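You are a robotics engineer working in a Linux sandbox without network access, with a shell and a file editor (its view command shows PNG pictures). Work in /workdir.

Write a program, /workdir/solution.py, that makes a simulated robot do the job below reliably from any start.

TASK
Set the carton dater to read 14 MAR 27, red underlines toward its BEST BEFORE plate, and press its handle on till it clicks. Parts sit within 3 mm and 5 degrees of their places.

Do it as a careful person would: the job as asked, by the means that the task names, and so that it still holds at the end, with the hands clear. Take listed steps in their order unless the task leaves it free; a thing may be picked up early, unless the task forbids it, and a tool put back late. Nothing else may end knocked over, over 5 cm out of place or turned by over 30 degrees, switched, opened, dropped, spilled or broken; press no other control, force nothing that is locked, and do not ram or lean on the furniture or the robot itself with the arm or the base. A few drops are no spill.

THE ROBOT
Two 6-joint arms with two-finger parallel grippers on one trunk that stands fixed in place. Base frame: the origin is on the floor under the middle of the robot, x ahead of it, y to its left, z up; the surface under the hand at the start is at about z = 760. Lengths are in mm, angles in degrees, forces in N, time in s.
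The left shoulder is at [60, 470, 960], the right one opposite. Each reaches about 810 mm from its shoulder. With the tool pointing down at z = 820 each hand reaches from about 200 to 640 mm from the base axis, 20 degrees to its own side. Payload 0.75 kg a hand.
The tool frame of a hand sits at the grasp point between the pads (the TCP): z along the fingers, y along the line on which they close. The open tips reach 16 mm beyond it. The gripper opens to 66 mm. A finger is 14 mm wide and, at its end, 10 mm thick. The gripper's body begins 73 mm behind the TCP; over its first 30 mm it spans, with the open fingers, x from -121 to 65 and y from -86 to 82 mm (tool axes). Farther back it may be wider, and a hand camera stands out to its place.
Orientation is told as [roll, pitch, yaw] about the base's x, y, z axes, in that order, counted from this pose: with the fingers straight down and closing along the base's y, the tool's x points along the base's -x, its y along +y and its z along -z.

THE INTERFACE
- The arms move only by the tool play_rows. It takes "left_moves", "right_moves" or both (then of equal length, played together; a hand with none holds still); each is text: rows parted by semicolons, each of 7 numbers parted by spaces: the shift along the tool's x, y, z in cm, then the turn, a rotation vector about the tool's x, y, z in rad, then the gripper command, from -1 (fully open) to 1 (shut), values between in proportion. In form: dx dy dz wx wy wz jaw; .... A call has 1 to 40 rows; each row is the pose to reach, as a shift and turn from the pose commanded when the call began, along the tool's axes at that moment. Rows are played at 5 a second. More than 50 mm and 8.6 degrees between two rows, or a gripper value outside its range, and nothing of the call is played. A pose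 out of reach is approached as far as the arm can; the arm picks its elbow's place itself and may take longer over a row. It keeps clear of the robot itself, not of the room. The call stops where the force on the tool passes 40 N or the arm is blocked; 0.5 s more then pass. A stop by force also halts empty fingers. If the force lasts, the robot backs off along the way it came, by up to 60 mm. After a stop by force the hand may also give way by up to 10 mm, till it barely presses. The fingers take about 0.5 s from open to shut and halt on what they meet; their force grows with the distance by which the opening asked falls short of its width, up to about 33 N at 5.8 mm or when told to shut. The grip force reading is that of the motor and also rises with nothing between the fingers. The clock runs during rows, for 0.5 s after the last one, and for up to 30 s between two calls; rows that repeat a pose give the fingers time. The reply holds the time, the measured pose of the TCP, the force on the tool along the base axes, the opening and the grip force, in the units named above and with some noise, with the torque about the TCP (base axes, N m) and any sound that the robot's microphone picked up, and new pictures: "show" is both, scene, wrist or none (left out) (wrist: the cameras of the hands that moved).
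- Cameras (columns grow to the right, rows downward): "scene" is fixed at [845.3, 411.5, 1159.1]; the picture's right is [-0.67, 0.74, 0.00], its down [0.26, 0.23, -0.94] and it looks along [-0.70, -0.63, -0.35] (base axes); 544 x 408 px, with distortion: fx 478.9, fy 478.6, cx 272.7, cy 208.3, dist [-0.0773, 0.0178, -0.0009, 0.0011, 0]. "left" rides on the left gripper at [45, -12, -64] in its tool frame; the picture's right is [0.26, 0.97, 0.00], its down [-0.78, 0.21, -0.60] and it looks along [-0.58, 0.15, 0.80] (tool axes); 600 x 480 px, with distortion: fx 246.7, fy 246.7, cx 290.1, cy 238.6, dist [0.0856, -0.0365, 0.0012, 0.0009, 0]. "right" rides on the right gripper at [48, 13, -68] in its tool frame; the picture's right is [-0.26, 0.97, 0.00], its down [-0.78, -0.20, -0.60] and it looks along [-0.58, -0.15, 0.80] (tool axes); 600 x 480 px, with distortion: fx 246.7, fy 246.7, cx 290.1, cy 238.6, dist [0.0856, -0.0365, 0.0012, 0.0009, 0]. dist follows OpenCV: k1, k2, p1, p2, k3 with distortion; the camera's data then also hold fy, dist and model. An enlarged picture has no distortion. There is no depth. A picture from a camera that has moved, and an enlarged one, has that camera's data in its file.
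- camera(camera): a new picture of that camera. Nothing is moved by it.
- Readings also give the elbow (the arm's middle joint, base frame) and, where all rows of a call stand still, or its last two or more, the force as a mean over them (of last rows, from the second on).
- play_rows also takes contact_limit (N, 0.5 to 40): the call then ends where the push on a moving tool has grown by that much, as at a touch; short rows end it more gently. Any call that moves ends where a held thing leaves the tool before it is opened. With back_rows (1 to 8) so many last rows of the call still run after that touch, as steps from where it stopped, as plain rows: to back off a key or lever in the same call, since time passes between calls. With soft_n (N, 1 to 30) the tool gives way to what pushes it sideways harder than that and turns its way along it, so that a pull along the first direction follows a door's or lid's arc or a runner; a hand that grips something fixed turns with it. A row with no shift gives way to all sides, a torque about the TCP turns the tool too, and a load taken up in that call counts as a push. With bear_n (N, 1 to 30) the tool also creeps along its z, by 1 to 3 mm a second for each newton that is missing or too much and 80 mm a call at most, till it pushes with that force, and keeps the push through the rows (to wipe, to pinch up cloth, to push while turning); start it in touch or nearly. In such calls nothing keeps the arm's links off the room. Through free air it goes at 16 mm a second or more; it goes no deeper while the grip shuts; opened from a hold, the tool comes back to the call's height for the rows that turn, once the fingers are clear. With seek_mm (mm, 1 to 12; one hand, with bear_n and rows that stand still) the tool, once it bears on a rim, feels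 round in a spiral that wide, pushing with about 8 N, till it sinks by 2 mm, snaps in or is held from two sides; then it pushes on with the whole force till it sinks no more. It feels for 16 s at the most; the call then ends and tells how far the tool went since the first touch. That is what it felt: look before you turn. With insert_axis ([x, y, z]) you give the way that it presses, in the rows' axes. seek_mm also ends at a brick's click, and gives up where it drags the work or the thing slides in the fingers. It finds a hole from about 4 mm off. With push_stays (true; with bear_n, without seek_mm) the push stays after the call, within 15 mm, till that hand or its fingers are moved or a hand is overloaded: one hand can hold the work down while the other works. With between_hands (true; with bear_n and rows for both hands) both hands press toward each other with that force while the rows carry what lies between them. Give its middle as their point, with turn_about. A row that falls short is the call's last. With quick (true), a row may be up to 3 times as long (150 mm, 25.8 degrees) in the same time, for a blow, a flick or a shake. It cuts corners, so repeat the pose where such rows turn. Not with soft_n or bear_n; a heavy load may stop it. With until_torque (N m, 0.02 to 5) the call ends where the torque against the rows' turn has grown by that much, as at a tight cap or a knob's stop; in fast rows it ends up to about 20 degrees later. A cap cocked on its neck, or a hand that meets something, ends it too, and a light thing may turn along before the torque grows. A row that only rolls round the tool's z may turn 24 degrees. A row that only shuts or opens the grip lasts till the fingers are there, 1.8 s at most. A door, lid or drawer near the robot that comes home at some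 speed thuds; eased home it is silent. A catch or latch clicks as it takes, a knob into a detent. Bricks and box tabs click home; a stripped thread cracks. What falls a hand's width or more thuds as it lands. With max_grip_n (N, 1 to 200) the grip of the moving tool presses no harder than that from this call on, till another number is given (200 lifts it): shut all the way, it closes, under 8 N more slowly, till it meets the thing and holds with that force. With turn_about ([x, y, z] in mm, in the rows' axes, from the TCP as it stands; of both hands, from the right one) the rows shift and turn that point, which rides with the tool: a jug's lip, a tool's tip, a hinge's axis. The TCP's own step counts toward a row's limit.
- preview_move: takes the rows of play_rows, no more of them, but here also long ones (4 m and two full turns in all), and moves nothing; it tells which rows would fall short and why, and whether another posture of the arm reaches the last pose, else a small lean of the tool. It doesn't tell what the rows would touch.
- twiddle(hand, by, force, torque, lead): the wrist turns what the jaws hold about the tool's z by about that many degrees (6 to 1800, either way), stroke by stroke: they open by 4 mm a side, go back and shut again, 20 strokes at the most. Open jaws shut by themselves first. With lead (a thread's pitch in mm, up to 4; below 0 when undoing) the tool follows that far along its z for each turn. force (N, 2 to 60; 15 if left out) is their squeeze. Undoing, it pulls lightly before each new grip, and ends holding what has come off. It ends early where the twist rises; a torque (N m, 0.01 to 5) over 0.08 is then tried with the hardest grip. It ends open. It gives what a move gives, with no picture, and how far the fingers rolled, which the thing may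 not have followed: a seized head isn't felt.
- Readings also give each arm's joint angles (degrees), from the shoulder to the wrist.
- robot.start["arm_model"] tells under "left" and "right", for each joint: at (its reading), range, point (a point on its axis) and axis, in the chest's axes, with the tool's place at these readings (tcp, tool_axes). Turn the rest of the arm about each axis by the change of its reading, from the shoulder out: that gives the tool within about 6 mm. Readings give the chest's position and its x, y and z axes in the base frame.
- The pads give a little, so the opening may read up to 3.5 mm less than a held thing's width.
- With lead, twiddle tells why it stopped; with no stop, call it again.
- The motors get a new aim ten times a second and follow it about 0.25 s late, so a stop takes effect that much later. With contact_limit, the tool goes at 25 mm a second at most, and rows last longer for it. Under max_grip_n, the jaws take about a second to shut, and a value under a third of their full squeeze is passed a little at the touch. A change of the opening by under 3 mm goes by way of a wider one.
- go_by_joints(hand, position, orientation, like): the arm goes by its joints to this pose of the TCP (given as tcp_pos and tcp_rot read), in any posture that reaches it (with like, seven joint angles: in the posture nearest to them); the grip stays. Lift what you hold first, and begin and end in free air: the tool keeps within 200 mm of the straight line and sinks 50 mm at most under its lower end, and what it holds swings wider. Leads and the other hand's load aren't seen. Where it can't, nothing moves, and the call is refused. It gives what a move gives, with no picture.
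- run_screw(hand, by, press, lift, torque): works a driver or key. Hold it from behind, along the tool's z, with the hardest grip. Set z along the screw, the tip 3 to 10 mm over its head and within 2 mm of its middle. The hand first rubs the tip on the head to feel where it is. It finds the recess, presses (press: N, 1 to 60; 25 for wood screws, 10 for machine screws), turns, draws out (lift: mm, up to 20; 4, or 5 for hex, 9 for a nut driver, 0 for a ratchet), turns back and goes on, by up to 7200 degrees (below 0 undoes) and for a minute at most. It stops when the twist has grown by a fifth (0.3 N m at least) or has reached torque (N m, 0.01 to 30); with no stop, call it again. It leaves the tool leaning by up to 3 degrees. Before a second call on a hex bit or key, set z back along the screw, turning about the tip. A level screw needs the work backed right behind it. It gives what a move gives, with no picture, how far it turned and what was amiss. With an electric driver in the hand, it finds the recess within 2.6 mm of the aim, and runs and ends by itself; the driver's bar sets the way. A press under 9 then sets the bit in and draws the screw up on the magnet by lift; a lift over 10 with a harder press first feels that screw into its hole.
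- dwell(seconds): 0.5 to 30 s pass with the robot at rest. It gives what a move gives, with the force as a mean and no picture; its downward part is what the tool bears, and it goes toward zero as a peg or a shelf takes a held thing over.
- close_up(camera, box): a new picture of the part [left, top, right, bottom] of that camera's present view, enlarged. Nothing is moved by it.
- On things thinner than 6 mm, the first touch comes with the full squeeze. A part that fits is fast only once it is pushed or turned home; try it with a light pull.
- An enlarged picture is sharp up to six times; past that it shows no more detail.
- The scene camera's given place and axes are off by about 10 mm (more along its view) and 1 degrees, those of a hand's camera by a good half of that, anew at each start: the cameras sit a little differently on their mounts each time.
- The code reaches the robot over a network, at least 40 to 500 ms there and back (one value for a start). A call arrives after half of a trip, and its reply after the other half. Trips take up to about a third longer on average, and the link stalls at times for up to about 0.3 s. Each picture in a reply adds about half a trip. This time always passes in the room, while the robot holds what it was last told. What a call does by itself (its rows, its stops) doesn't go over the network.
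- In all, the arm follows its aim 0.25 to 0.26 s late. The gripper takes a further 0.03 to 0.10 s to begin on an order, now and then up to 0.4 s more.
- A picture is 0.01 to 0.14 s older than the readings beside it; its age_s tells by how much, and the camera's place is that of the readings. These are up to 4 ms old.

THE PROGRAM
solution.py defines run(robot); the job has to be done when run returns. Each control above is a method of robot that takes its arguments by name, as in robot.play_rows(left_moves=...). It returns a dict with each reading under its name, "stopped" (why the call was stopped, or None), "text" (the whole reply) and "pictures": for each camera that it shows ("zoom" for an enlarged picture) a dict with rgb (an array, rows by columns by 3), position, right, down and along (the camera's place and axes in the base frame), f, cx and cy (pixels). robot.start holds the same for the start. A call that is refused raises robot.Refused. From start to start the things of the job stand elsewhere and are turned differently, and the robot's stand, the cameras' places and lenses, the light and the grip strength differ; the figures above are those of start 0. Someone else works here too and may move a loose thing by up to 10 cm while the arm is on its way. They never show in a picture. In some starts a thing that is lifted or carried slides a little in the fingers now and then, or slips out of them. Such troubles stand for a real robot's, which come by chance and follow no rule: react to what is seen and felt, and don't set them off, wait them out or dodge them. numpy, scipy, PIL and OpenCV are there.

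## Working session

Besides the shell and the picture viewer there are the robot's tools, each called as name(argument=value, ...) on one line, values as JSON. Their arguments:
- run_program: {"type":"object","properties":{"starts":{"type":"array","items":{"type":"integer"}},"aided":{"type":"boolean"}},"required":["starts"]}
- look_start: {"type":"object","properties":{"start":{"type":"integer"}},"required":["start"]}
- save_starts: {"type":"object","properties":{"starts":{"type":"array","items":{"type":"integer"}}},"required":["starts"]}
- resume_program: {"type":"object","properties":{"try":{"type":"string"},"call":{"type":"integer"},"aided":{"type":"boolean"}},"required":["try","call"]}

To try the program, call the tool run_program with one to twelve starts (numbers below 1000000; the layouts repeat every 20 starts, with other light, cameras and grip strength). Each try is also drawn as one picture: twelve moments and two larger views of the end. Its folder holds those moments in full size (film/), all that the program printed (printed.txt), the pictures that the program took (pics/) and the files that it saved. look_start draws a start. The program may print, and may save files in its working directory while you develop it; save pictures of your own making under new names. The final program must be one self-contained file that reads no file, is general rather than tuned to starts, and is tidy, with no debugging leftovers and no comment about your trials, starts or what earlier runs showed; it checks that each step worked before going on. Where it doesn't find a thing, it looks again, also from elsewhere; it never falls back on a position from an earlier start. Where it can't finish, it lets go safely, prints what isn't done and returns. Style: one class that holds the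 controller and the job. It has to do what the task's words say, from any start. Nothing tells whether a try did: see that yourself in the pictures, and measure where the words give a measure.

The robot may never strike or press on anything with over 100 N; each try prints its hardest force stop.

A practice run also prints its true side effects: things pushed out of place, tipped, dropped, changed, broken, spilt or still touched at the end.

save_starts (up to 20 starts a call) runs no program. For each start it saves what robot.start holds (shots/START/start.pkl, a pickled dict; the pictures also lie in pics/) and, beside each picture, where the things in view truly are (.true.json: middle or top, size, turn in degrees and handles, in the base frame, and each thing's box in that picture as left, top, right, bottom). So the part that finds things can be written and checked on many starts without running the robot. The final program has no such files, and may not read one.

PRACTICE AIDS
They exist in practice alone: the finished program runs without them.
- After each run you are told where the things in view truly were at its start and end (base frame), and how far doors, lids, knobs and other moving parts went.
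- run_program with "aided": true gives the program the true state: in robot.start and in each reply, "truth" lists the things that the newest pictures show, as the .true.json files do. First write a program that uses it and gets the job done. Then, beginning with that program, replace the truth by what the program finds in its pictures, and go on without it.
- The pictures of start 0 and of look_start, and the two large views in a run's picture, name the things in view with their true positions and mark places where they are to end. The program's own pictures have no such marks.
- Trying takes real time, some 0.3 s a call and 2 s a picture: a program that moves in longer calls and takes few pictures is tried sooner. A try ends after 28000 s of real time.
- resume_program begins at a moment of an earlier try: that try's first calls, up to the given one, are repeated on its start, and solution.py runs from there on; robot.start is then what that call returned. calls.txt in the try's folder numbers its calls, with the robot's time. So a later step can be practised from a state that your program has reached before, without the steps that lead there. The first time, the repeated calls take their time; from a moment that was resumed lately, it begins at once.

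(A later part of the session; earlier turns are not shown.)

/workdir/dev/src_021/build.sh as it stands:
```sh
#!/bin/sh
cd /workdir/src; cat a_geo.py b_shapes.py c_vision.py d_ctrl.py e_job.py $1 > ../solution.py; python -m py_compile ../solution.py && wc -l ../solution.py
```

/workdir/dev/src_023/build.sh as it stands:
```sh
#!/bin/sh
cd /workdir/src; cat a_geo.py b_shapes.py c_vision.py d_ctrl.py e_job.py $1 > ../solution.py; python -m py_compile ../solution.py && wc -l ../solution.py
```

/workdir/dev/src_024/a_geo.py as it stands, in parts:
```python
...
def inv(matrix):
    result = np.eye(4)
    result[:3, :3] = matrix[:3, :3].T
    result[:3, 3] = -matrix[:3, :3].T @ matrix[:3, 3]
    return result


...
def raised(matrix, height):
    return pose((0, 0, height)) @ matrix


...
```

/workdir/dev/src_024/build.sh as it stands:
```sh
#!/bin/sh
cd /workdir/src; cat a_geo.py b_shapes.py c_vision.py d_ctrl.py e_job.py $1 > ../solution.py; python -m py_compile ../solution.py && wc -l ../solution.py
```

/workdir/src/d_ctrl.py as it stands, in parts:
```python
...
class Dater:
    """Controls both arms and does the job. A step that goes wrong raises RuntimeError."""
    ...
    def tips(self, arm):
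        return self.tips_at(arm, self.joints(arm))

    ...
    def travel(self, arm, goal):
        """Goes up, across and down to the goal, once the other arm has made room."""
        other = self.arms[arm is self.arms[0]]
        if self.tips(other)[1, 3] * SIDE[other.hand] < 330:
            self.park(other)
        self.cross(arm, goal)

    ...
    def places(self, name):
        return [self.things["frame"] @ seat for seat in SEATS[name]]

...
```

```bash
cd /workdir; cat src/c_vision.py; cat src/z_debug.py src/t_slip.py
```

```text
# ------------------------------------------------------------------------------------ vision
# A view has an image, a focal length, a centre, a pose, and a mask of what the fingers hide.


def pixels(view, points):
    """Where points, given in the camera's frame, fall in the picture."""
    return points[..., :2] / np.maximum(points[..., 2:], 1.0) * view.focal + view.centre


def project(view, points):
    return pixels(view, apply(inv(view.pose), points))


def on_plane(view, spots, height):
    """The points at this height that these pixels show."""
    rays = np.c_[(spots - view.centre) / view.focal, np.ones(len(spots))] @ view.pose[:3, :3].T
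    return view.pose[:3, 3] + rays * (height - view.pose[2, 3]) / np.minimum(rays[:, 2:], -0.05)


def sample(image, spots, outside=0.0):
    if not spots.size:
        return np.zeros(spots.shape[:-1] + image.shape[2:], np.float32)
    spots = np.clip(spots, -1e4, 1e4).astype(np.float32)
    return cv2.remap(image, spots[..., 0], spots[..., 1], cv2.INTER_LINEAR, borderValue=(outside,) * 3)


def blind(view, spots):
    return sample(view.mask, spots[None], 1.0)[0] > 0


def finger_mask(view, tips, width):
    mask = np.zeros(view.image.shape[:2], np.float32)
    for side, corners in finger_lines(width - 1.5, 60):
        corners = np.r_[corners + (0, 0, 1.0), [(-40, side * 80, -60)]]
        cv2.fillConvexPoly(mask, cv2.convexHull(project(view, apply(tips, corners)).astype(np.int32)), 1.0)
    mask[:3] = mask[-3:] = mask[:, :3] = mask[:, -3:] = 1.0
    return mask


def edge_normals(view, seen, edges):
    """The edges' pixels, and in the picture their directions and their ways out."""
    spots = pixels(view, apply(seen, edges[:, :3]))
    along = unit(pixels(view, apply(seen, edges[:, :3] + 0.1 * edges[:, 3:6])) - spots)
    out = pixels(view, apply(seen, edges[:, :3] + 0.1 * edges[:, 6:9])) - spots
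    normals = along[:, ::-1] * (-1, 1)
    return spots, along, normals * np.sign((out * normals).sum(1))[:, None]


def strength(change, colours):
    return np.where(colours.any(-1), (change * colours).sum(-1), 0.6 * size(change))


def best_offsets(view, where, edges, grid, blur):
    """The part's pose after each offset of the grid, those first whose edges fit the picture best."""
    seen = inv(view.pose) @ where
    edges = edges[::1 + len(edges) // 160]
    sigma = max(0.8, blur * view.focal / max(seen[2, 3], 30.0))
    smooth = cv2.GaussianBlur(view.image, (0, 0), sigma)
    normals = edge_normals(view, seen, edges)[2]
    moved = seen @ grid
    spots = pixels(view, edges[:, :3] @ moved[:, :3, :3].transpose(0, 2, 1) + moved[:, None, :3, 3])
    change = sum(sample(cv2.Sobel(smooth, cv2.CV_32F, 1 - axis, axis) * (1 - view.mask[..., None]), spots)
                 * normals[:, axis, None] for axis in (0, 1))
    scores = np.clip(strength(change * sigma / 8, edges[:, 9:]), -6, 12).sum(1)
    return where @ grid[np.argsort(-scores)[:20]]


def seek_edges(view, seen, edges, reach):
    """Looks across each edge, up to reach pixels, for the step of colour that it stands for."""
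    spots, along, normals = edge_normals(view, seen, edges)
    steps = np.arange(-np.ceil(reach) - 2, np.ceil(reach) + 2.01, 0.5)
    line = spots[:, None] + steps[:, None] * normals[:, None]
    profile = sum(sample(view.image, line + shift * along[:, None]) for shift in (-1, 0, 1)) / 3
    slope = strength((profile[:, 4:] + profile[:, 3:-1] - profile[:, 1:-3] - profile[:, :-4]) / 3,
                     edges[:, None, 9:])
    before, here, after, steps = slope[:, :-2], slope[:, 1:-1], slope[:, 2:], steps[3:-3]
    peaks = (here >= before) & (here > after) & (here > 3.0)
    merit = peaks * np.sqrt(abs(here)) * np.exp(-0.5 * (steps / reach) ** 2)
    best = (np.arange(len(edges)), merit.argmax(1))
    shift = steps[best[1]] + 0.25 * (before - after)[best] / np.minimum((before - 2 * here + after)[best], -1e-6)
    found = merit.max(1) > 0
    return normals, (spots * normals).sum(1) + shift * found, found, ~blind(view, spots)


def fit_edges(view, where, edges, reaches, spread, prior=None):
    """Fits a part's pose to the picture, looking for its edges less far (in mm) in each round.

    spread tells how far, along and about the part's axes, the pose is expected to lie from the prior.
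    """
    seen = inv(view.pose) @ where
    prior = seen if prior is None else inv(view.pose) @ prior
    scale = view.focal / max(np.median(apply(seen, edges[:, :3])[:, 2]), 30.0) if len(edges) else 1.0
    if len(edges) < 12 or seen[2, 3] < 20:
        return SimpleNamespace(pose=where, score=0.0, count=0, edges=edges, good=np.zeros(len(edges), bool))
    stiffness, noise = np.diag(1 / np.square(spread)), max(0.4, 0.1 * scale)
    for reach in reaches:
        reach = max(2.0, reach * scale)
        normals, targets, found, clear = seek_edges(view, seen, edges, reach)
        for round_ in range(4):
            points = apply(seen, edges[:, :3])
            misses = targets - (pixels(view, points) * normals).sum(1)
            pull = (np.c_[normals, -(normals * points[:, :2]).sum(1) / points[:, 2]]
                    * view.focal / points[:, 2:]) @ seen[:3, :3]
            slopes = np.c_[pull, np.radians(np.cross(edges[:, :3], pull))]
            tolerance = max(1.5 * noise, 0.7 * reach / (1 + round_))
            weights = (found & clear) / (1 + (misses / tolerance) ** 2) ** 2 / (8 * noise**2)
            step = np.linalg.solve(slopes.T @ (slopes * weights[:, None]) + stiffness,
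                                   slopes.T @ (weights * misses) - stiffness @ twist(inv(prior) @ seen))
            seen = seen @ pose(step[:3], step[3:])
    good = found & clear & (abs(misses) < 2.5 * noise)
    return SimpleNamespace(pose=view.pose @ seen, score=good.sum() / max(clear.sum(), 30), count=good.sum(),
                           edges=edges, good=good)


def blobs(view, mask, height, gap):
    """The pose, length and width of each patch of the mask, taken to lie at this height."""
    mask = cv2.morphologyEx((mask & (view.mask == 0)).astype(np.uint8), cv2.MORPH_CLOSE, np.ones((gap, gap)))
    for contour in cv2.findContours(mask, cv2.RETR_EXTERNAL, cv2.CHAIN_APPROX_NONE)[0]:
        if len(contour) >= 10:
            points = on_plane(view, contour[:, 0].astype(float), height)
            (x, y), (length, width), yaw = cv2.minAreaRect(points[:, :2].astype(np.float32))
            if 150 < x < 660 and abs(y) < 640:
                yield flat(x, y, height, yaw + 90 * (length < width)), max(length, width), min(length, width)


def red_bars(view, height):
    """The poses of the red patches that may be the frame's plate or the handle's grip."""
    red, green, blue = cv2.GaussianBlur(view.image, (0, 0), 0.8).transpose(2, 0, 1) + 8
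    return [where for where, length, width in blobs(view, (red > 1.5 * green) & (red > 1.5 * blue), height, 5)
            if 55 < length < 150 and 8 < width < 45]


def rests(form, where, others):
    """Whether a part can be here: neither in the air nor in the table or in another part."""
    points = apply(where, corners(form.boxes))
    middle = apply(where, (form.boxes[0].low + form.boxes[0].high) / 2)[None]
    return -8 < points[:, 2].min() - TABLE < 42 and all(gap(middle, *other) > 3 for other in others)


def find_large(view, name, form, tilt, others=()):
    """Finds the frame by its red plate, the handle by its red grip or the case by its brown."""
    height = TABLE + form.height
    if name == "case":
        red, green, blue = cv2.GaussianBlur(view.image, (0, 0), 0.8).transpose(2, 0, 1) + 8
        brown = (red > 1.15 * green) & (red < 2.1 * green) & (green < 1.5 * blue) & (green < 135)
        guesses = [where for where, length, width in blobs(view, brown, height, 7)
                   if 130 < length < 230 and 85 < width < 155]
        grid = offsets((28, 4), (28, 4), (24, 12), (9, 3))
    else:
        guesses = red_bars(view, height)
        grid = offsets((30, 2.5), (10, 2.5), (24, 12), (4, 2))
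    if name == "frame":
        guesses = [where @ flat(0, 0, 0, yaw) @ pose((0, 21, 0)) for where in guesses for yaw in (0, 180)]
    fits = []
    for guess in guesses:
        for start in best_offsets(view, guess, visible_edges(form, guess, view, others, False), grid, 1.8)[:9:3]:
            fit = SimpleNamespace(pose=start)
            for fine, reaches in ((False, (6, 4, 2.5, 1.5)), (True, (1.0, 0.8, 0.6))):
                fit = fit_edges(view, fit.pose, visible_edges(form, fit.pose, view, others, fine), reaches,
                                (30, 30, 20, tilt, tilt, 10), start)
            if fit.score > 0.6 and fit.count > 0.5 * len(visible_edges(form, fit.pose, view)):
                fits.append(fit)
    return max(fits, key=lambda fit: fit.count, default=None)


TOP_GRID = np.stack(np.meshgrid(np.arange(-12, 12.1, 0.5), np.arange(-15, 15.1, 0.5)), -1)


def top_pattern(name):
    """How a block's top looks in green light, two pixels to the mm."""
    canvas = np.ones((8 * 49, 8 * 37), np.float32)
    for figure in (outlines(GLYPHS[name]), [UNDERLINE]):
        cv2.fillPoly(canvas, [np.round((corners + (9, 12)) * 16 + 3.5).astype(np.int32) for corners in figure], 0.0)
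    return cv2.resize(canvas, (37, 49), interpolation=cv2.INTER_AREA)


PATTERNS = {name: top_pattern(name) for name in GLYPHS}


def read_top(view, where):
    """For each glyph, how well a block's top near this pose matches it, and the pose that matches."""
    points = apply(where, np.dstack([TOP_GRID, np.zeros(TOP_GRID.shape[:2])]))
    grain = max(apply(inv(view.pose), where[:3, 3])[2], 30.0) / view.focal
    patch = sample(cv2.GaussianBlur(view.image[..., 1], (0, 0), max(0.3, 0.2 / grain)), project(view, points))
    readings = []
    for name, pattern in PATTERNS.items():
        match = cv2.matchTemplate(patch, cv2.GaussianBlur(pattern, (0, 0), max(0.5, 1.6 * grain)),
                                  cv2.TM_CCOEFF_NORMED)
        _, score, _, (column, row) = cv2.minMaxLoc(match)
        readings.append(SimpleNamespace(name=name, score=score, pose=where @ pose((column / 2 - 3, row / 2 - 3, 0))))
    return sorted(readings, key=lambda reading: -reading.score)


def find_blocks(view, height):
    """Finds the blocks that stand upright, about this high, by their red underlines, and reads their glyphs."""
    span = int(4.5 * view.focal / (view.pose[2, 3] - height)) * 2 + 1
    redness = cv2.GaussianBlur(view.image[..., 0] - view.image[..., 1], (0, 0), 0.6)
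    ridges = cv2.morphologyEx(redness, cv2.MORPH_TOPHAT, cv2.getStructuringElement(cv2.MORPH_ELLIPSE, (span, span)))
    found = []
    for level in (25, 45, 70):
        for where, length, width in blobs(view, ridges > level, height, 1):
            if 9 < length < 19 and width < 4.5 and all(size(apply(inv(block.pose) @ where, (0, 9.5, 0))[:2]) > 22
                                                       or block.score < 0.85 for block in found):
                guesses = [where @ flat(0, 0, 0, yaw + turn) @ pose((0, 9.5, 0))
                           for yaw in (0, 180) for turn in (-5, 0, 5)]
                found.append(max((read_top(view, guess)[0] for guess in guesses), key=lambda block: block.score))
    blocks = []
    for block in sorted(found, key=lambda block: -block.score):
        if block.score > 0.8 and all(size(block.pose[:2, 3] - other.pose[:2, 3]) > 14 for other in blocks):
            blocks.append(block)
    return blocks


TUMBLES = Rotation.random(6000, random_state=0).as_matrix()
COMPASS = np.array([(np.cos(angle), np.sin(angle)) for angle in np.radians(np.arange(0, 360, 15))])
BLOCK_MIDDLE = np.array([0, 0, -14.0])
WOBBLES = np.array([pose(BLOCK_MIDDLE + 0.8 * wobble[:3], 6 * wobble[3:]) @ pose(-BLOCK_MIDDLE)
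                    for wobble in np.random.default_rng(0).normal(size=(1500, 6))])


def wooden_patches(view, others):
    """The outlines of the patches that have a block's colour and size but are none of the others."""
    red, green, blue = cv2.GaussianBlur(view.image, (0, 0), 0.8).transpose(2, 0, 1)
    wood = (red - blue > 0.13 * red + 4) & (green - blue > 0.42 * (red - blue))
    _, labels, stats, _ = cv2.connectedComponentsWithStats((red > 1.8 * green + 6).astype(np.uint8))
    rubber = stats[labels, cv2.CC_STAT_AREA] < (18 * view.focal / (view.pose[2, 3] - TABLE - 45)) ** 2
    wood = cv2.morphologyEx(((wood | rubber) & (view.mask == 0)).astype(np.uint8), cv2.MORPH_CLOSE, np.ones((5, 5)))
    for form, where in others:
        for part in (part for part in form.boxes if part.wooden):
            spots = project(view, apply(where, corners([part], 1.5)))
            cv2.fillConvexPoly(wood, cv2.convexHull(spots.astype(np.int32)), 0)
    wood = cv2.morphologyEx(wood, cv2.MORPH_OPEN, np.ones((3, 3)))
    for contour in cv2.findContours(wood, cv2.RETR_EXTERNAL, cv2.CHAIN_APPROX_NONE)[0]:
        ground = on_plane(view, contour[:, 0].astype(float), TABLE + 20)[:, :2].astype(np.float32)
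        if 250 < cv2.contourArea(cv2.convexHull(ground)) < 1700:
            yield contour[:, 0].astype(float)


def tumbled_blocks(view, contour):
    """The poses of a block, well apart from each other, whose outlines come nearest to this one."""
    rays = np.c_[(contour - view.centre) / view.focal, np.ones(len(contour))]
    facing = pose(turn=np.degrees(np.cross((0, 0, 1), unit(rays.mean(0)))))
    rays = rays @ facing[:3, :3]
    reaches = (rays[:, :2] / rays[:, 2:] @ COMPASS.T).max(0)
    points = TUMBLES @ (corners(BLOCK_BOXES, -1.0) - BLOCK_MIDDLE).T
    nearness = 1 + points[:, 2:] / size(on_plane(view, contour, TABLE + 20).mean(0) - view.pose[:3, 3])
    spans = (COMPASS @ (points[:, :2] / nearness)).max(2) + 1.1
    centring = COMPASS @ np.linalg.pinv(COMPASS)
    seen, models = reaches - reaches @ centring, spans - spans @ centring
    distances = models @ seen / (seen @ seen)
    chosen = []
    for index in np.argsort(size(models - distances[:, None] * seen))[:400]:
        if len(chosen) < 40 and all(np.sum(TUMBLES[index] * TUMBLES[other]) < 2.9 for other in chosen):
            chosen.append(index)
            shift = np.linalg.pinv(COMPASS) @ (reaches * distances[index] - spans[index])
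            where = pose((*shift, distances[index]))
            where[:3, :3] = TUMBLES[index]
            yield view.pose @ facing @ where @ pose(-BLOCK_MIDDLE)


def reads(view, name, where):
    """Whether a part shows no other glyph than its own."""
    return name not in GLYPHS or lean(where) > 30 or read_top(view, where)[0].name == name


def settled(view, form, where):
    """A measured pose, made level if it nearly is, and otherwise kept out of the table."""
    if not askew(where):
        return levelled(where)
    ray = view.pose[:3, 3] - where[:3, 3]
    return pose(ray / ray[2] * max(0, TABLE - apply(where, corners(form.boxes, -0.7))[:, 2].min())) @ where


def find_fallen(view, name, others, hints=()):
    """Finds a part in any pose in which it may rest on the table or on other parts."""
    form, fits = SHAPES[name], []
    if name == "handle":
        guesses = [bar @ pose(turn=(roll, 0, 0)) @ pose((0, 0, 9.6)) for height in (15, 50)
                   for bar in red_bars(view, TABLE + height) for roll in range(-150, 151, 25)]
        grid, blur, rounds = offsets((16, 4), (6, 3), (6, 3), (6, 6)), 1.8, ((5, 3, 2), (1.2, 0.8, 0.6))
    else:
        guesses = [where for contour in wooden_patches(view, others) for where in tumbled_blocks(view, contour)]
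        grid, blur, rounds = WOBBLES, 0.5, ((1.5, 1.0), (0.6, 0.4, 0.4))
    for guess in (*hints, *guesses):
        fit = SimpleNamespace(pose=best_offsets(view, guess, visible_edges(form, guess, view), grid, blur)[0])
        for reaches in rounds:
            fit = fit_edges(view, fit.pose, visible_edges(form, fit.pose, view, others), reaches, (10,) * 6, guess)
        if fit.score > 0.72 and fit.count > 110 and rests(form, fit.pose, others) and reads(view, name, fit.pose):
            fits.append(fit)
    return max(fits, key=lambda fit: fit.count * fit.score**2, default=None)




import pickle, time
np.set_printoptions(precision=2, suppress=True, linewidth=200)
DBG = SimpleNamespace(views=[], fits=[], pics=0, moves=[], truth=None)


def _wrap():
    C = Dater
    follow, view_of, photograph = C.follow, C.view_of, C.photograph

    def f(self, arm, path, free=True):
        q0 = self.joints(arm); tr = arm.trail.copy()
        follow(self, arm, path, free)
        q = self.joints(arm)
        e = self.tips_at(arm, q)[:3, 3] - self.tips_at(arm, path[-1])[:3, 3]
        DBG.moves.append((self.reply['clock'], arm.hand, q0, np.array(path), q, tr, free, self.reply[arm.hand + '_wrist_force']))
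        if VERBOSE:
            print('   mv %.1f' % self.reply['clock'], arm.hand[0], len(path), 'd', self.tips_at(arm, path[-1])[:3, 3] - self.tips_at(arm, q0)[:3, 3], 'err', e, 'dq', q - path[-1], '' if free else ('F', self.reply[arm.hand + '_wrist_force']))
    C.follow = f

    nudge = C.nudge

    def nd(self, arm, turn, free=True):
        q0 = self.joints(arm)
        nudge(self, arm, turn, free)
        q = self.joints(arm); P = lambda j: (self.tips_at(arm, j) @ pose((0, 0, 20)))[:3, 3]
        if VERBOSE:
            print('   nd %.1f' % self.reply['clock'], arm.hand[0], 'd', P(q0 + turn) - P(q0), 'err', P(q) - P(q0 + turn), 'spin %.2f' % (q - q0 - turn)[5], '' if free else ('F', self.reply[arm.hand + '_wrist_force']))
    C.nudge = nd

    def ph(self, arm, points=None):
        p = photograph(self, arm, points); DBG.pics += 1; p['n'] = DBG.pics
        return p
    C.photograph = ph

    def vo(self, arm, p):
        v = view_of(self, arm, p); v.n = p['n']
        DBG.views.append(dict(n=p['n'], hand=arm.hand, focal=v.focal, centre=v.centre, pose=v.pose, tips=v.tips, joints=v.joints, balance=arm.balance, width=self.reply[arm.hand + '_grip_width'], things=dict(self.things), holds=arm.holds, hold=arm.hold, clock=self.reply['clock'], camera=arm.camera, mount=arm.mount))
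        return v
    C.view_of = vo
    track = C.track
    inspect = C.inspect

    def ins(self, arm, name):
        try:
            inspect(self, arm, name)
        finally:
            fit = next((f for _, n, f in DBG.fits[::-1] if n == name), None)
            if fit and 'frame' in self.things: print('   error', min((twist(inv(place) @ fit.pose) for place in self.places(name)), key=size))
    C.inspect = ins
    play = C.play

    def pl(self, arm, commands, **k):
        try:
            play(self, arm, commands, **k)
        finally:
            odd = [l for l in self.reply['text'].split('\n') if not l.startswith(('left_', 'right_', 'chest', 'clock', 'left joints allow', 'right joints allow'))]
            if odd: print('   TEXT', self.reply['clock'], odd, repr(self.reply.get('heard')), repr(self.reply['stopped']))
    C.play = pl

    def tk(self, arm, view, name, guess, *a, **k):
        fit = track(self, arm, view, name, guess, *a, **k)
        DBG.fits.append((view.n, name, fit))
        print('  pic', view.n, 'track', name, 'score %.2f n %d' % (fit.score, fit.count), 'moved', twist(inv(guess) @ fit.pose), 'at', fit.pose[:3, 3], '%.1f' % heading(fit.pose), 'lean %.1f' % lean(fit.pose))
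        return fit
    C.track = tk
    for n in [n for n in ('calibrate', 'search', 'take', 'put_down', 'insert', 'seat', 'press', 'recover', 'inspect', 'choose_spot', 'release', 'lower', 'seek_fallen') if hasattr(C, n)]:
        def mk(n, g):
            def w(self, *a, **k):
                print('%.1f' % self.reply['clock'], '>>', n, [x.hand if hasattr(x, 'hand') else x if isinstance(x, str) else twist(x) if getattr(x, 'shape', 0) == (4, 4) else '.' for x in a])
                r = g(self, *a, **k)
                if n == 'calibrate':
                    for arm in self.arms: print(arm.hand, 'offsets', arm.offsets, 'mount', arm.mount, 'cam', arm.camera[:3, 3], 'bal', arm.balance)
                    for sg in self.sightings: print('  ', sg.arm.hand, sg.mark.name, sg.mark.pose[:2, 3], self.disagreement(sg))
                    print({k: (v[:3, 3], round(heading(v), 1)) for k, v in self.things.items()})
                if isinstance(r, (bool, np.bool_, float)): print('   ->', r)
                return r
            setattr(C, n, w)
        mk(n, getattr(C, n))


_ff = find_fallen


def find_fallen(view, name, others, hints=()):
    fit = _ff(view, name, others, hints)
    if fit is not None: DBG.fits.append((view.n, name, fit))
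    print('  pic', view.n, 'fallen', name, None if fit is None else 'score %.2f n %d lean %.0f at %s' % (fit.score, fit.count, lean(fit.pose), fit.pose[:3, 3]))
    return fit


VERBOSE = True
_print = print
_LOG = []


def print(*a):
    line = ' '.join(str(x) for x in a); _LOG.append(line)
    if line.startswith(('Trouble', 'Giving', 'Not done', 'The dater', '   TEXT')): _print(line[:230])


_wrap()
_run = run


def run(robot):
    try:
        _run(robot)
    finally:
        open('log.txt', 'w').write('\n'.join(_LOG))
        pickle.dump(vars(DBG), open('dbg.pkl', 'wb'))


def _inject():
    cross = Dater.cross
    done = {}

    def cr(self, arm, goal):
        start = self.tips(arm); name = arm.holds
        if name and not arm.righting and SLIPS.get(name) and size(goal[:2, 3] - start[:2, 3]) > 60:
            rng = np.random.default_rng(int(abs(start[0, 3]) * 100))
            tilt = SLIPS[name].pop(0)
            share = rng.uniform(.1, .9)
            path = self.line(arm, start, goal, 16.0)
            height = self.safe_height(arm, start, goal) if not tilt else TABLE + 10
            tips = [self.tips_at(arm, j) for j in path]
            k = int(np.argmin([abs(size(t[:2, 3] - start[:2, 3]) - share * size(goal[:2, 3] - start[:2, 3])) for t in tips]))
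            t = tips[k]
            if tilt:
                def room(t): return min(gap(apply(t @ arm.hold, corners(SHAPES[name].boxes)) * (1, 1, 0) + (0, 0, TABLE + 10), *o) for o in self.known())
                t = max((pose((x, y, 0)) @ t for t in tips[::3] for x in (-40, 0, 40) for y in (-60, 0, 60) if 330 < t[0, 3] + x < 440 and abs(t[1, 3] + y) < 280 and self.strain(arm, pose((x, y, 0)) @ t) < 5), key=lambda t: min(room(t), 75) + rng.random())
            if tilt:
                t = min((t @ pose(turn=(s * tilt, 0, 0) if name == 'handle' else (0, s * tilt, 0)) for s in (-1, 1)), key=lambda t: self.strain(arm, t) + abs(lean(t @ DOWN) - tilt))
            t = raised(t, height - self.lowest(arm, t))
            way = unit((goal - start)[:3, 3] * (1, 1, 0)) * (not tilt)
            cross(self, arm, pose(-way * 30) @ t)
            cmds = [self.aim(arm, self.solve(arm, pose(way * (-30 + 12 * (i + 1))) @ t)) for i in range(4)]
            origin = inv(forward(arm.hand, arm.command))
            steps = [twist(origin @ forward(arm.hand, c)) for c in cmds + cmds[-1:] * 2]
            text = "; ".join(" ".join(f"{v:.5f}" for v in (*s[:3] / 10, *np.radians(s[3:]), 1 if i < 1 else -1)) for i, s in enumerate(steps))
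            self.reply = self.robot.play_rows(**{arm.hand + "_moves": text}, show="none")
            arm.command, arm.width = cmds[-1], 66.0
            raise RuntimeError(f'injected slip of {name} at {t[:3, 3]}')
        cross(self, arm, goal)
    Dater.cross = cr
    search = Dater.search

    def se(self, name):
        try:
            search(self, name)
        except RuntimeError as e:
            if 'not found' not in str(e): raise
            print('Trouble: skipping', name); self.fitted.append(name); self.clicked = name == 'handle'
    Dater.search = se


SLIPS = {'1': [42], '4': [0], 'MAR': [0], '2': [0], '7': [42], 'handle': [42]}
_inject()
```

```bash
cd /workdir; cat > src/t_giveup.py <<'EOF'


def _inject():
    insert = Dater.insert

    def ins(self, arm):
        k = int(abs(self.robot.start['right_tcp_pos'][0]) * 10) % 2
        if len(self.fitted) >= (1 if k else 5):
            self.travel(arm, raised(self.places(arm.holds)[0], 45) @ inv(arm.hold) if arm.holds != 'handle' else raised(self.tips(arm), 5))
            raise RuntimeError('injected failure')
        insert(self, arm)
    Dater.insert = ins


_inject()
EOF
src/build.sh "z_debug.py t_giveup.py"
```

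```text
1684 ../solution.py
```

run_program(starts=[0,1,6])

```text
start 0: the program ran to its end; ended at 446 s after 193 calls; force stops 0; side effects: none; picture: runs/027_start0/film.png
truly, at the start (base frame, mm): dater frame middle [430.0, -130.0, 774.0], turned 72.0 degrees; digit seven block middle [388.0, 178.0, 781.0], turned -106.0 degrees; digit one block middle [365.0, 97.0, 781.0], turned -106.0 degrees; march block middle [448.0, 161.0, 781.0], turned -106.0 degrees; digit two block middle [436.0, 121.0, 781.0], turned -106.0 degrees; digit four block middle [414.0, 40.0, 781.0], turned -106.0 degrees; dater handle middle [373.0, -317.0, 794.0], turned -117.0 degrees; digit three block middle [354.0, 56.0, 781.0], turned -106.0 degrees; may block middle [377.0, 137.0, 781.0], turned -106.0 degrees; digit nine block middle [425.0, 80.0, 781.0], turned -106.0 degrees; type case middle [401.0, 109.0, 767.0], turned -106.0 degrees; sealed nutmeg pouch middle [575.0, -235.0, 767.0]; waybill sticker middle [575.0, -420.0, 761.0], turned -94.0 degrees; label backing card middle [575.0, -420.0, 760.0], turned -94.0 degrees; teacup middle [570.0, 50.0, 791.0], turned 60.0 degrees; teacup middle [580.0, -70.0, 791.0], turned -70.0 degrees
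truly, at the end (base frame, mm): dater frame middle [430.0, -130.0, 774.0], turned 72.0 degrees; digit seven block middle [439.0, -86.0, 777.0], turned 71.0 degrees; digit one block middle [365.0, 97.0, 781.0], turned -106.0 degrees; march block middle [448.0, 161.0, 781.0], turned -106.0 degrees; digit two block middle [338.0, -19.0, 775.0], turned 60.0 degrees; digit four block middle [414.0, 40.0, 781.0], turned -106.0 degrees; dater handle middle [373.0, -317.0, 794.0], turned -117.0 degrees; may block middle [377.0, 137.0, 781.0], turned -106.0 degrees; waybill sticker middle [575.0, -420.0, 761.0], turned -94.0 degrees; label backing card middle [575.0, -420.0, 760.0], turned -94.0 degrees; open mango pouch middle [610.0, 365.0, 768.0]; sealed nutmeg pouch middle [575.0, -235.0, 767.0]; type case middle [401.0, 109.0, 767.0], turned -106.0 degrees; thank-you card middle [560.0, 190.0, 761.0], turned -95.0 degrees; digit nine block middle [425.0, 80.0, 781.0], turned -106.0 degrees; digit three block middle [354.0, 56.0, 781.0], turned -106.0 degrees
Trouble: injected failure
Trouble: injected failure
Trouble: injected failure
Trouble: injected failure
Trouble: injected failure
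Trouble: injected failure
Trouble: injected failure
Trouble: injected failure
Trouble: injected failure
Trouble: injected failure
Trouble: injected failure
Trouble: injected failure
Giving up: too much has gone wrong
Not done: not seen to sit in the frame: 1, 4, MAR, 2, handle.

start 1: the program ran to its end; ended at 463 s after 188 calls; force stops 0; side effects: none; picture: runs/027_start1/film.png
truly, at the start (base frame, mm): dater frame middle [372.0, -107.0, 774.0], turned 32.0 degrees; digit seven block middle [299.0, 180.0, 781.0], turned -89.0 degrees; digit one block middle [301.0, 96.0, 781.0], turned -89.0 degrees; march block middle [361.0, 182.0, 781.0], turned -89.0 degrees; digit two block middle [362.0, 140.0, 781.0], turned -89.0 degrees; digit four block middle [363.0, 56.0, 781.0], turned -89.0 degrees; dater handle middle [387.0, -416.0, 794.0], turned -16.0 degrees; digit nine block middle [363.0, 98.0, 781.0], turned -89.0 degrees; digit three block middle [301.0, 54.0, 781.0], turned -89.0 degrees; may block middle [300.0, 138.0, 781.0], turned -89.0 degrees; type case middle [331.0, 118.0, 767.0], turned -89.0 degrees; waybill sticker middle [575.0, -420.0, 761.0], turned -94.0 degrees; label backing card middle [575.0, -420.0, 760.0], turned -94.0 degrees; teacup middle [570.0, 50.0, 791.0], turned 60.0 degrees; sealed nutmeg pouch middle [575.0, -235.0, 767.0]; thank-you card middle [560.0, 190.0, 761.0], turned -95.0 degrees
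truly, at the end (base frame, mm): dater frame middle [372.0, -108.0, 774.0], turned 32.0 degrees; digit seven block middle [407.0, -79.0, 777.0], turned 31.0 degrees; digit one block middle [301.0, 96.0, 781.0], turned -89.0 degrees; march block middle [361.0, 182.0, 781.0], turned -89.0 degrees; digit two block middle [289.0, -39.0, 775.0], turned 60.0 degrees; digit four block middle [363.0, 56.0, 781.0], turned -89.0 degrees; dater handle middle [387.0, -416.0, 794.0], turned -16.0 degrees; may block middle [300.0, 138.0, 781.0], turned -89.0 degrees; waybill sticker middle [575.0, -420.0, 761.0], turned -94.0 degrees; label backing card middle [575.0, -420.0, 760.0], turned -94.0 degrees; type case middle [331.0, 118.0, 767.0], turned -89.0 degrees; open mango pouch middle [610.0, 365.0, 768.0]; digit nine block middle [363.0, 98.0, 781.0], turned -89.0 degrees; sealed nutmeg pouch middle [575.0, -235.0, 767.0]; thank-you card middle [560.0, 190.0, 761.0], turned -95.0 degrees; digit three block middle [301.0, 54.0, 781.0], turned -89.0 degrees
Trouble: injected failure
Trouble: injected failure
Trouble: injected failure
Trouble: injected failure
Trouble: injected failure
Trouble: injected failure
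Trouble: injected failure
Trouble: injected failure
Trouble: injected failure
Trouble: injected failure
Trouble: injected failure
Trouble: injected failure
Giving up: too much has gone wrong
Not done: not seen to sit in the frame: 1, 4, MAR, 2, handle.

start 6: the program ran to its end; ended at 804 s after 441 calls; force stops 0; side effects: none; picture: runs/027_start6/film.png
truly, at the start (base frame, mm): dater frame middle [290.0, -188.0, 774.0], turned 85.0 degrees; digit seven block middle [312.0, 184.0, 781.0], turned -71.0 degrees; digit one block middle [340.0, 104.0, 781.0], turned -71.0 degrees; march block middle [371.0, 204.0, 781.0], turned -71.0 degrees; digit two block middle [385.0, 164.0, 781.0], turned -71.0 degrees; digit four block middle [412.0, 85.0, 781.0], turned -71.0 degrees; dater handle middle [483.0, -224.0, 794.0], turned -87.0 degrees; digit three block middle [353.0, 64.0, 781.0], turned -71.0 degrees; may block middle [326.0, 144.0, 781.0], turned -71.0 degrees; digit nine block middle [398.0, 124.0, 781.0], turned -71.0 degrees; type case middle [362.0, 134.0, 767.0], turned -71.0 degrees; teacup middle [580.0, 80.0, 791.0], turned -70.0 degrees; teacup middle [570.0, 200.0, 791.0], turned 60.0 degrees; sealed nutmeg pouch middle [575.0, -85.0, 767.0]; teaspoon middle [660.0, 170.0, 767.0], turned -85.0 degrees; thank-you card middle [560.0, 340.0, 761.0], turned -95.0 degrees
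truly, at the end (base frame, mm): dater frame middle [288.0, -190.0, 774.0], turned 84.0 degrees; digit seven block middle [287.0, -145.0, 777.0], turned 84.0 degrees; digit one block middle [278.0, -232.0, 777.0], turned 84.0 degrees; march block middle [282.0, -189.0, 777.0], turned 84.0 degrees; digit two block middle [284.0, -167.0, 777.0], turned 84.0 degrees; digit four block middle [280.0, -210.0, 777.0], turned 84.0 degrees; dater handle middle [483.0, -223.0, 794.0], turned -87.0 degrees; may block middle [325.0, 146.0, 781.0], turned -71.0 degrees; thank-you card middle [560.0, 340.0, 761.0], turned -95.0 degrees; type case middle [361.0, 136.0, 767.0], turned -71.0 degrees; digit nine block middle [397.0, 127.0, 781.0], turned -71.0 degrees; waybill sticker middle [575.0, -270.0, 761.0], turned -94.0 degrees; label backing card middle [575.0, -270.0, 760.0], turned -94.0 degrees; teacup middle [570.0, 200.0, 791.0], turned 60.0 degrees; open mango pouch middle [610.0, 515.0, 768.0]; digit three block middle [352.0, 66.0, 781.0], turned -71.0 degrees
Trouble: part 4 caught on the rim
Trouble: injected failure
Trouble: injected failure
Trouble: injected failure
Trouble: injected failure
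Trouble: injected failure
Trouble: injected failure
Trouble: injected failure
Trouble: injected failure
Trouble: injected failure
Trouble: injected failure
Trouble: injected failure
Trouble: injected failure
Giving up: too much has gone wrong
Not done: not seen to sit in the frame: handle.
```

```bash
cd /workdir; ls runs/027_start6 | head; cat dev/st.sh; grep -v '^   mv\|^   nd' runs/027_start6/log.txt | cut -c1-210 | sed -n 20,140p
```

```text
calls.txt
dbg.pkl
film
film.png
log.txt
pics
printed.txt
solution.py
#!/bin/sh
# short story of tries
for r in "$@"; do for d in /workdir/runs/$r*; do echo "== $(basename $d)"; grep -E ">> (take|put_down|insert|search|press)|Trouble|error|TEXT|Not done|The dater" $d/log.txt | sed -E "s/, array.*//; s/^([0-9]+)\.[0-9] >> /\1 /; s/\['left'/L/; s/\['right'/R/; s/[][',]//g; s/  +/ /g; s/Trouble:/!!/" | cut -c1-90 | tr '\n' '|' | cut -c1-2500; echo; done; done
   left case [360.64 132.3 ] [-0.44  0.42  0.21 -0.49 -0.32  0.03]
   left case [360.64 132.3 ] [ 0.33  0.18  0.05 -0.17  0.01 -0.03]
   left case [360.64 132.3 ] [ 0.53 -0.06  0.55 -0.15  0.17  0.02]
   left case [360.64 132.3 ] [ 0.19 -0.11  0.45  0.02  0.06 -0.01]
   left case [360.64 132.3 ] [-0.47 -0.79  0.35  0.07 -0.13  0.04]
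{'case': (array([360.64, 132.3 , 774.  ]), np.float64(108.9)), 'frame': (array([ 287.88, -189.82,  778.  ]), np.float64(84.8))}
150.0 >> search ['handle']
166.3 >> search ['MAR']
  pic 22 track 7 score 1.00 n 225 moved [ 0.12  0.14  0.45  0.01  0.   -0.12] at [310.64 182.14 796.45] -71.1 lean 0.0
  pic 22 track 2 score 1.00 n 272 moved [-0.33 -0.28  1.75  0.1   0.07 -0.24] at [382.8  162.49 797.75] -71.2 lean 0.1
  pic 22 track 1 score 1.00 n 260 moved [-0.22  0.16  0.64  0.03  0.   -0.25] at [337.88 102.45 796.64] -71.3 lean 0.0
  pic 22 track 4 score 0.93 n 257 moved [-1.03 -0.3   2.25  0.08 -0.   -0.48] at [409.86  83.18 798.25] -71.3 lean 0.1
  pic 22 track 3 score 0.97 n 268 moved [-0.62  0.14  1.05  0.05 -0.02  0.44] at [351.45  62.75 797.05] -71.2 lean 0.0
  pic 22 track 9 score 0.96 n 263 moved [-0.75 -0.26  1.89  0.09 -0.01  0.29] at [396.37 122.79 797.89] -71.2 lean 0.1
  pic 22 track MAY score 0.98 n 279 moved [-0.16  0.15  0.92  0.01  0.09 -0.1 ] at [324.23 142.4  796.92] -71.1 lean 0.1
  pic 22 track MAR score 0.99 n 293 moved [ 0.02 -0.04  0.77  0.05 -0.01 -0.09] at [369.42 202.23 796.77] -71.1 lean 0.0
174.6 >> take ['left', '7', array([   0.  ,    0.  ,   -7.  , -173.87,    0.  ,   46.59])]
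  pic 23 track 7 score 1.00 n 254 moved [1.38 0.69 0.77 0.14 0.13 0.17] at [311.74 181.06 797.22] -70.9 lean 0.2
  pic 24 track 7 score 1.00 n 255 moved [ 0.25 -0.13 -0.04  0.13  0.12  0.08] at [311.69 180.79 797.18] -70.9 lean 0.2
191.1 >> lower ['left', array([ 311.69,  180.79,  790.18, -129.56,   92.17,   34.71]), '.']
   -> -0.403601701053276
  pic 25 track 7 score 1.00 n 238 moved [-0.82 -0.31  0.88  0.49  0.32 -0.7 ] at [311.84 180.3  824.61] -71.7 lean 0.5
200.9 >> insert ['left']
  pic 26 track 7 score 0.98 n 237 moved [-0.05  0.02 -1.01 -0.49  1.02 -0.02] at [ 285.05 -144.42  837.92] 84.4 lean 1.3
  pic 27 track frame score 0.91 n 281 moved [ 0.4  -0.9  -0.73  0.03  0.09  0.09] at [ 288.81 -189.5   777.27] 84.9 lean 0.1
  pic 28 track frame score 0.99 n 170 moved [-0.71 -0.21 -0.72 -0.12  0.24  0.02] at [ 288.95 -190.22  776.55] 84.9 lean 0.3
  pic 29 track 7 score 0.98 n 231 moved [-0.09 -0.01 -0.05 -0.04  0.31  0.03] at [ 287.82 -144.69  817.74] 84.7 lean 0.1
215.7 >> seat ['left', array([ 286.89, -145.86,  791.05,    0.  ,    0.  ,   84.9 ]), '.']
215.7 >> lower ['left', array([ 286.65, -145.27,  783.54,  115.78,  107.17,  -29.76]), '.', '.', '.']
   -> 1.331406722957695
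   -> 1.331406722957695
238.9 >> release ['left']
242.4 >> inspect ['left', '7']
  pic 30 track 7 score 1.00 n 249 moved [ 0.31 -0.65 -1.14  0.02  0.32  0.1 ] at [ 288.22 -145.87  791.24] 85.3 lean 0.3
  pic 31 track frame score 0.89 n 392 moved [ 0.3  -0.93  0.67 -0.04  0.14 -0.19] at [ 289.91 -190.01  777.22] 84.7 lean 0.1
   error [-0.21 -0.26 -0.48  0.02  0.32  0.58]
242.4 >> take ['left', '2', array([  0.,   0., -10.,   0., 180.,   0.])]
  pic 32 track 2 score 0.96 n 262 moved [-0.14  0.91  0.21  0.08 -0.06  0.16] at [383.62 162.92 797.96] -71.1 lean 0.1
  pic 33 track 2 score 1.00 n 274 moved [-0.09  0.09 -0.02  0.1  -0.06 -0.02] at [383.68 163.03 797.94] -71.1 lean 0.1
251.9 >> lower ['left', array([383.68, 163.03, 787.94, 104.65, 146.45,  -0.  ]), '.']
   -> -0.8177218807813915
  pic 34 track 2 score 1.00 n 250 moved [ 0.61  0.28  0.93 -0.69  0.19  0.43] at [383.52 164.43 827.32] -71.1 lean 1.4
273.9 >> put_down ['left']
273.9 >> choose_spot ['left']
  pic 35 track 2 score 1.00 n 250 moved [ 0.04  0.01 -0.05 -0.02 -0.05 -0.11] at [264.79   2.15 855.37] -0.0 lean 0.3
285.8 >> seat ['left', array([265.74,   0.  , 789.5 ,   0.  ,   0.  ,   0.  ]), '.']
285.8 >> lower ['left', array([ 265.06,   -0.13,  777.78,   -0.49, -179.68,   -1.11]), '.', '.', '.']
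   -> 1.520524761173533
   -> 1.520524761173533
294.2 >> release ['left']
298.2 >> take ['right', '2', array([  0.,   0., -10.,   0., 180.,   0.])]
  pic 37 track 2 score 0.98 n 294 moved [ 1.02 -0.65  0.78 -0.04  0.13 -0.54] at [266.86  -1.29 791.8 ] -0.8 lean 0.1
  pic 38 track 2 score 0.97 n 294 moved [ 0.13 -0.    0.3  -0.08  0.08 -0.04] at [266.99  -1.3  792.1 ] -0.8 lean 0.1
313.8 >> lower ['right', array([266.99,  -1.3 , 782.1 ,   1.29, 180.  ,  -0.  ]), '.']
   -> 0.9814103291705578
  pic 39 track 2 score 0.99 n 232 moved [ 0.45 -0.14  0.21  0.89 -0.12 -0.03] at [267.84   0.12 817.7 ] -0.8 lean 0.3
322.2 >> insert ['right']
  pic 40 track 2 score 1.00 n 244 moved [-0.2   0.05 -2.03 -0.46 -1.29  0.12] at [ 284.65 -167.59  831.11] 84.9 lean 1.1
  pic 41 track frame score 0.98 n 355 moved [-0.33  0.42  2.2   0.1   0.03 -0.06] at [ 289.46 -190.3   779.42] 84.7 lean 0.1
  pic 42 track frame score 0.98 n 341 moved [-0.14  0.04 -0.07  0.11  0.03 -0.  ] at [ 289.41 -190.43  779.35] 84.7 lean 0.1
  pic 43 track 2 score 0.97 n 236 moved [-0.01  0.02  0.04 -0.08  0.01 -0.02] at [ 286.39 -165.68  817.12] 84.8 lean 0.5
331.9 >> seat ['right', array([ 285.49, -167.97,  793.85,    0.  ,    0.  ,   84.65]), '.']
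331.9 >> lower ['right', array([ 285.44, -168.45,  786.62,  120.5 , -132.44,    2.05]), '.', '.', '.']
   -> 0.010401758047237308
   -> 0.010401758047237308
352.1 >> release ['right']
356.4 >> inspect ['right', '2']
  pic 44 track 2 score 0.99 n 269 moved [ 0.28  0.39 -0.43  0.18 -0.06  0.15] at [ 285.32 -167.9   793.43] 85.0 lean 0.2
  pic 45 track frame score 1.00 n 384 moved [-0.3   0.32 -0.09  0.06  0.11  0.25] at [ 289.06 -190.7   779.26] 84.9 lean 0.1
   error [ 0.38 -0.24 -0.33  0.18 -0.06  0.06]
356.4 >> take ['left', 'MAR', array([  0.,   0., -10.,   0., 180.,   0.])]
  pic 46 track MAR score 1.00 n 295 moved [-0.69  0.6   0.88  0.07 -0.09  0.03] at [369.77 203.07 797.65] -71.0 lean 0.1
  pic 47 track MAR score 1.00 n 297 moved [ 0.2   0.03  0.21  0.1  -0.06  0.  ] at [369.87 202.89 797.86] -71.0 lean 0.1
371.4 >> lower ['left', array([369.87, 202.89, 787.86, 104.57, 146.51,  -0.  ]), '.']
   -> -0.15644746387351915
  pic 48 track MAR score 1.00 n 288 moved [ 0.6   0.16  0.43  0.59 -0.11  0.03] at [369.21 205.46 826.  ] -71.2 lean 0.4
387.9 >> put_down ['left']
387.9 >> choose_spot ['left']
  pic 49 track MAR score 1.00 n 288 moved [ 0.08  0.01 -0.11  0.05 -0.03 -0.06] at [264.63   1.54 855.5 ] -0.1 lean 0.2
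401.4 >> seat ['left', array([265.74,   0.  , 789.5 ,   0.  ,   0.  ,   0.  ]), '.']
401.4 >> lower ['left', array([ 264.84,   -0.28,  779.64,    0.05, -179.41,    1.  ]), '.', '.', '.']
   -> 1.7580754166132238
   -> 1.7580754166132238
410.9 >> release ['left']
414.9 >> take ['right', 'MAR', array([  0.,   0., -10.,   0., 180.,   0.])]
  pic 51 track MAR score 0.98 n 317 moved [ 0.97 -0.95  0.52 -0.04  0.13 -0.23] at [266.3   -1.21 791.77] -0.2 lean 0.1
  pic 52 track MAR score 0.98 n 318 moved [-0.09  0.13  0.   -0.12  0.11 -0.06] at [266.22  -1.08 791.77] -0.3 lean 0.2
430.0 >> lower ['right', array([266.22,  -1.08, 781.77,   0.43, 180.  ,  -0.  ]), '.']
   -> -2.0621582471528654
  pic 53 track MAR score 1.00 n 250 moved [ 0.48 -0.04  0.06 -0.42  0.02  0.14] at [266.05  -0.79 817.86] -0.0 lean 1.4
444.0 >> insert ['right']
  pic 54 track MAR score 1.00 n 250 moved [-0.06  0.02  0.15  0.04  0.08 -0.04] at [ 282.15 -189.2   834.33] 84.9 lean 0.2
  pic 55 track frame score 0.96 n 355 moved [ 0.27  0.24 -0.04  0.15  0.05  0.03] at [ 288.85 -190.42  779.22] 84.9 lean 0.2
  pic 56 track frame score 0.94 n 328 moved [-0.16 -0.23 -0.22  0.05  0.08  0.01] at [ 289.07 -190.59  779.  ] 84.9 lean 0.1
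  pic 57 track MAR score 1.00 n 249 moved [-0.03  0.02  0.06  0.01 -0.    0.02] at [ 281.96 -189.76  816.19] 84.9 lean 0.2
454.5 >> seat ['right', array([ 283.09, -190.06,  793.5 ,    0.  ,    0.  ,   84.93]), '.']
454.5 >> lower ['right', array([ 282.94, -190.8 ,  781.16,  121.17, -132.67,   -0.33]), '.', '.', '.']
   -> 0.13934679526812488
   -> 0.13934679526812488
468.0 >> release ['right']
472.4 >> inspect ['right', 'MAR']
  pic 58 track MAR score 0.99 n 292 moved [ 0.38  0.93 -0.28  0.24  0.11  0.17] at [ 282.64 -189.65  793.36] 85.0 lean 0.3
  pic 59 track frame score 0.97 n 472 moved [ 0.04  0.75  0.12  0.08  0.1  -0.07] at [ 288.33 -190.49  779.12] 84.9 lean 0.1
   error [ 0.33 -0.25 -0.26  0.24  0.11  0.1 ]
472.4 >> take ['left', '4', array([  0.,   0., -10.,   0., 180.,   0.])]
  pic 60 track 4 score 0.99 n 271 moved [-0.14  0.9   0.1   0.04 -0.02  0.15] at [410.67  83.6  798.35] -71.2 lean 0.0
  pic 61 track 4 score 0.98 n 270 moved [ 0.03  0.11 -0.22  0.08 -0.09  0.07] at [410.78  83.61 798.14] -71.1 lean 0.1
488.1 >> lower ['left', array([410.78,  83.61, 788.14, 104.63, 146.47,  -0.  ]), '.']
   -> -1.076052754111629
  pic 62 track 4 score 0.99 n 259 moved [ 0.24  0.22  0.39  0.52 -0.04 -0.8 ] at [410.5   85.23 824.89] -72.1 lean 0.4
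506.2 >> put_down ['left']
506.2 >> choose_spot ['left']
  pic 63 track 4 score 1.00 n 264 moved [-0.16 -0.05 -2.77  0.28 -1.52  0.13] at [264.83   0.36 852.08] 0.2 lean 1.5
518.6 >> seat ['left', array([265.74,   0.  , 789.5 ,   0.  ,   0.  ,   0.  ]), '.']
518.6 >> lower ['left', array([ 264.97,   -0.32,  781.42,    1.05, -178.05,    1.22]), '.', '.', '.']
   -> 1.7862950851442747
   -> 1.7862950851442747
529.6 >> release ['left']
533.1 >> take ['right', '4', array([  0.,   0., -10.,   0., 180.,   0.])]
  pic 65 track 4 score 0.95 n 288 moved [ 0.98 -0.91  0.85 -0.07  0.14 -0.08] at [266.76  -1.05 792.14] 0.2 lean 0.2
  pic 66 track 4 score 0.97 n 296 moved [-0.07  0.1  -0.19 -0.12  0.07 -0.01] at [266.69  -0.95 791.95] 0.2 lean 0.1
```

```bash
cd /workdir; src/build.sh "z_debug.py t_slip.py"
```

```text
1716 ../solution.py
```

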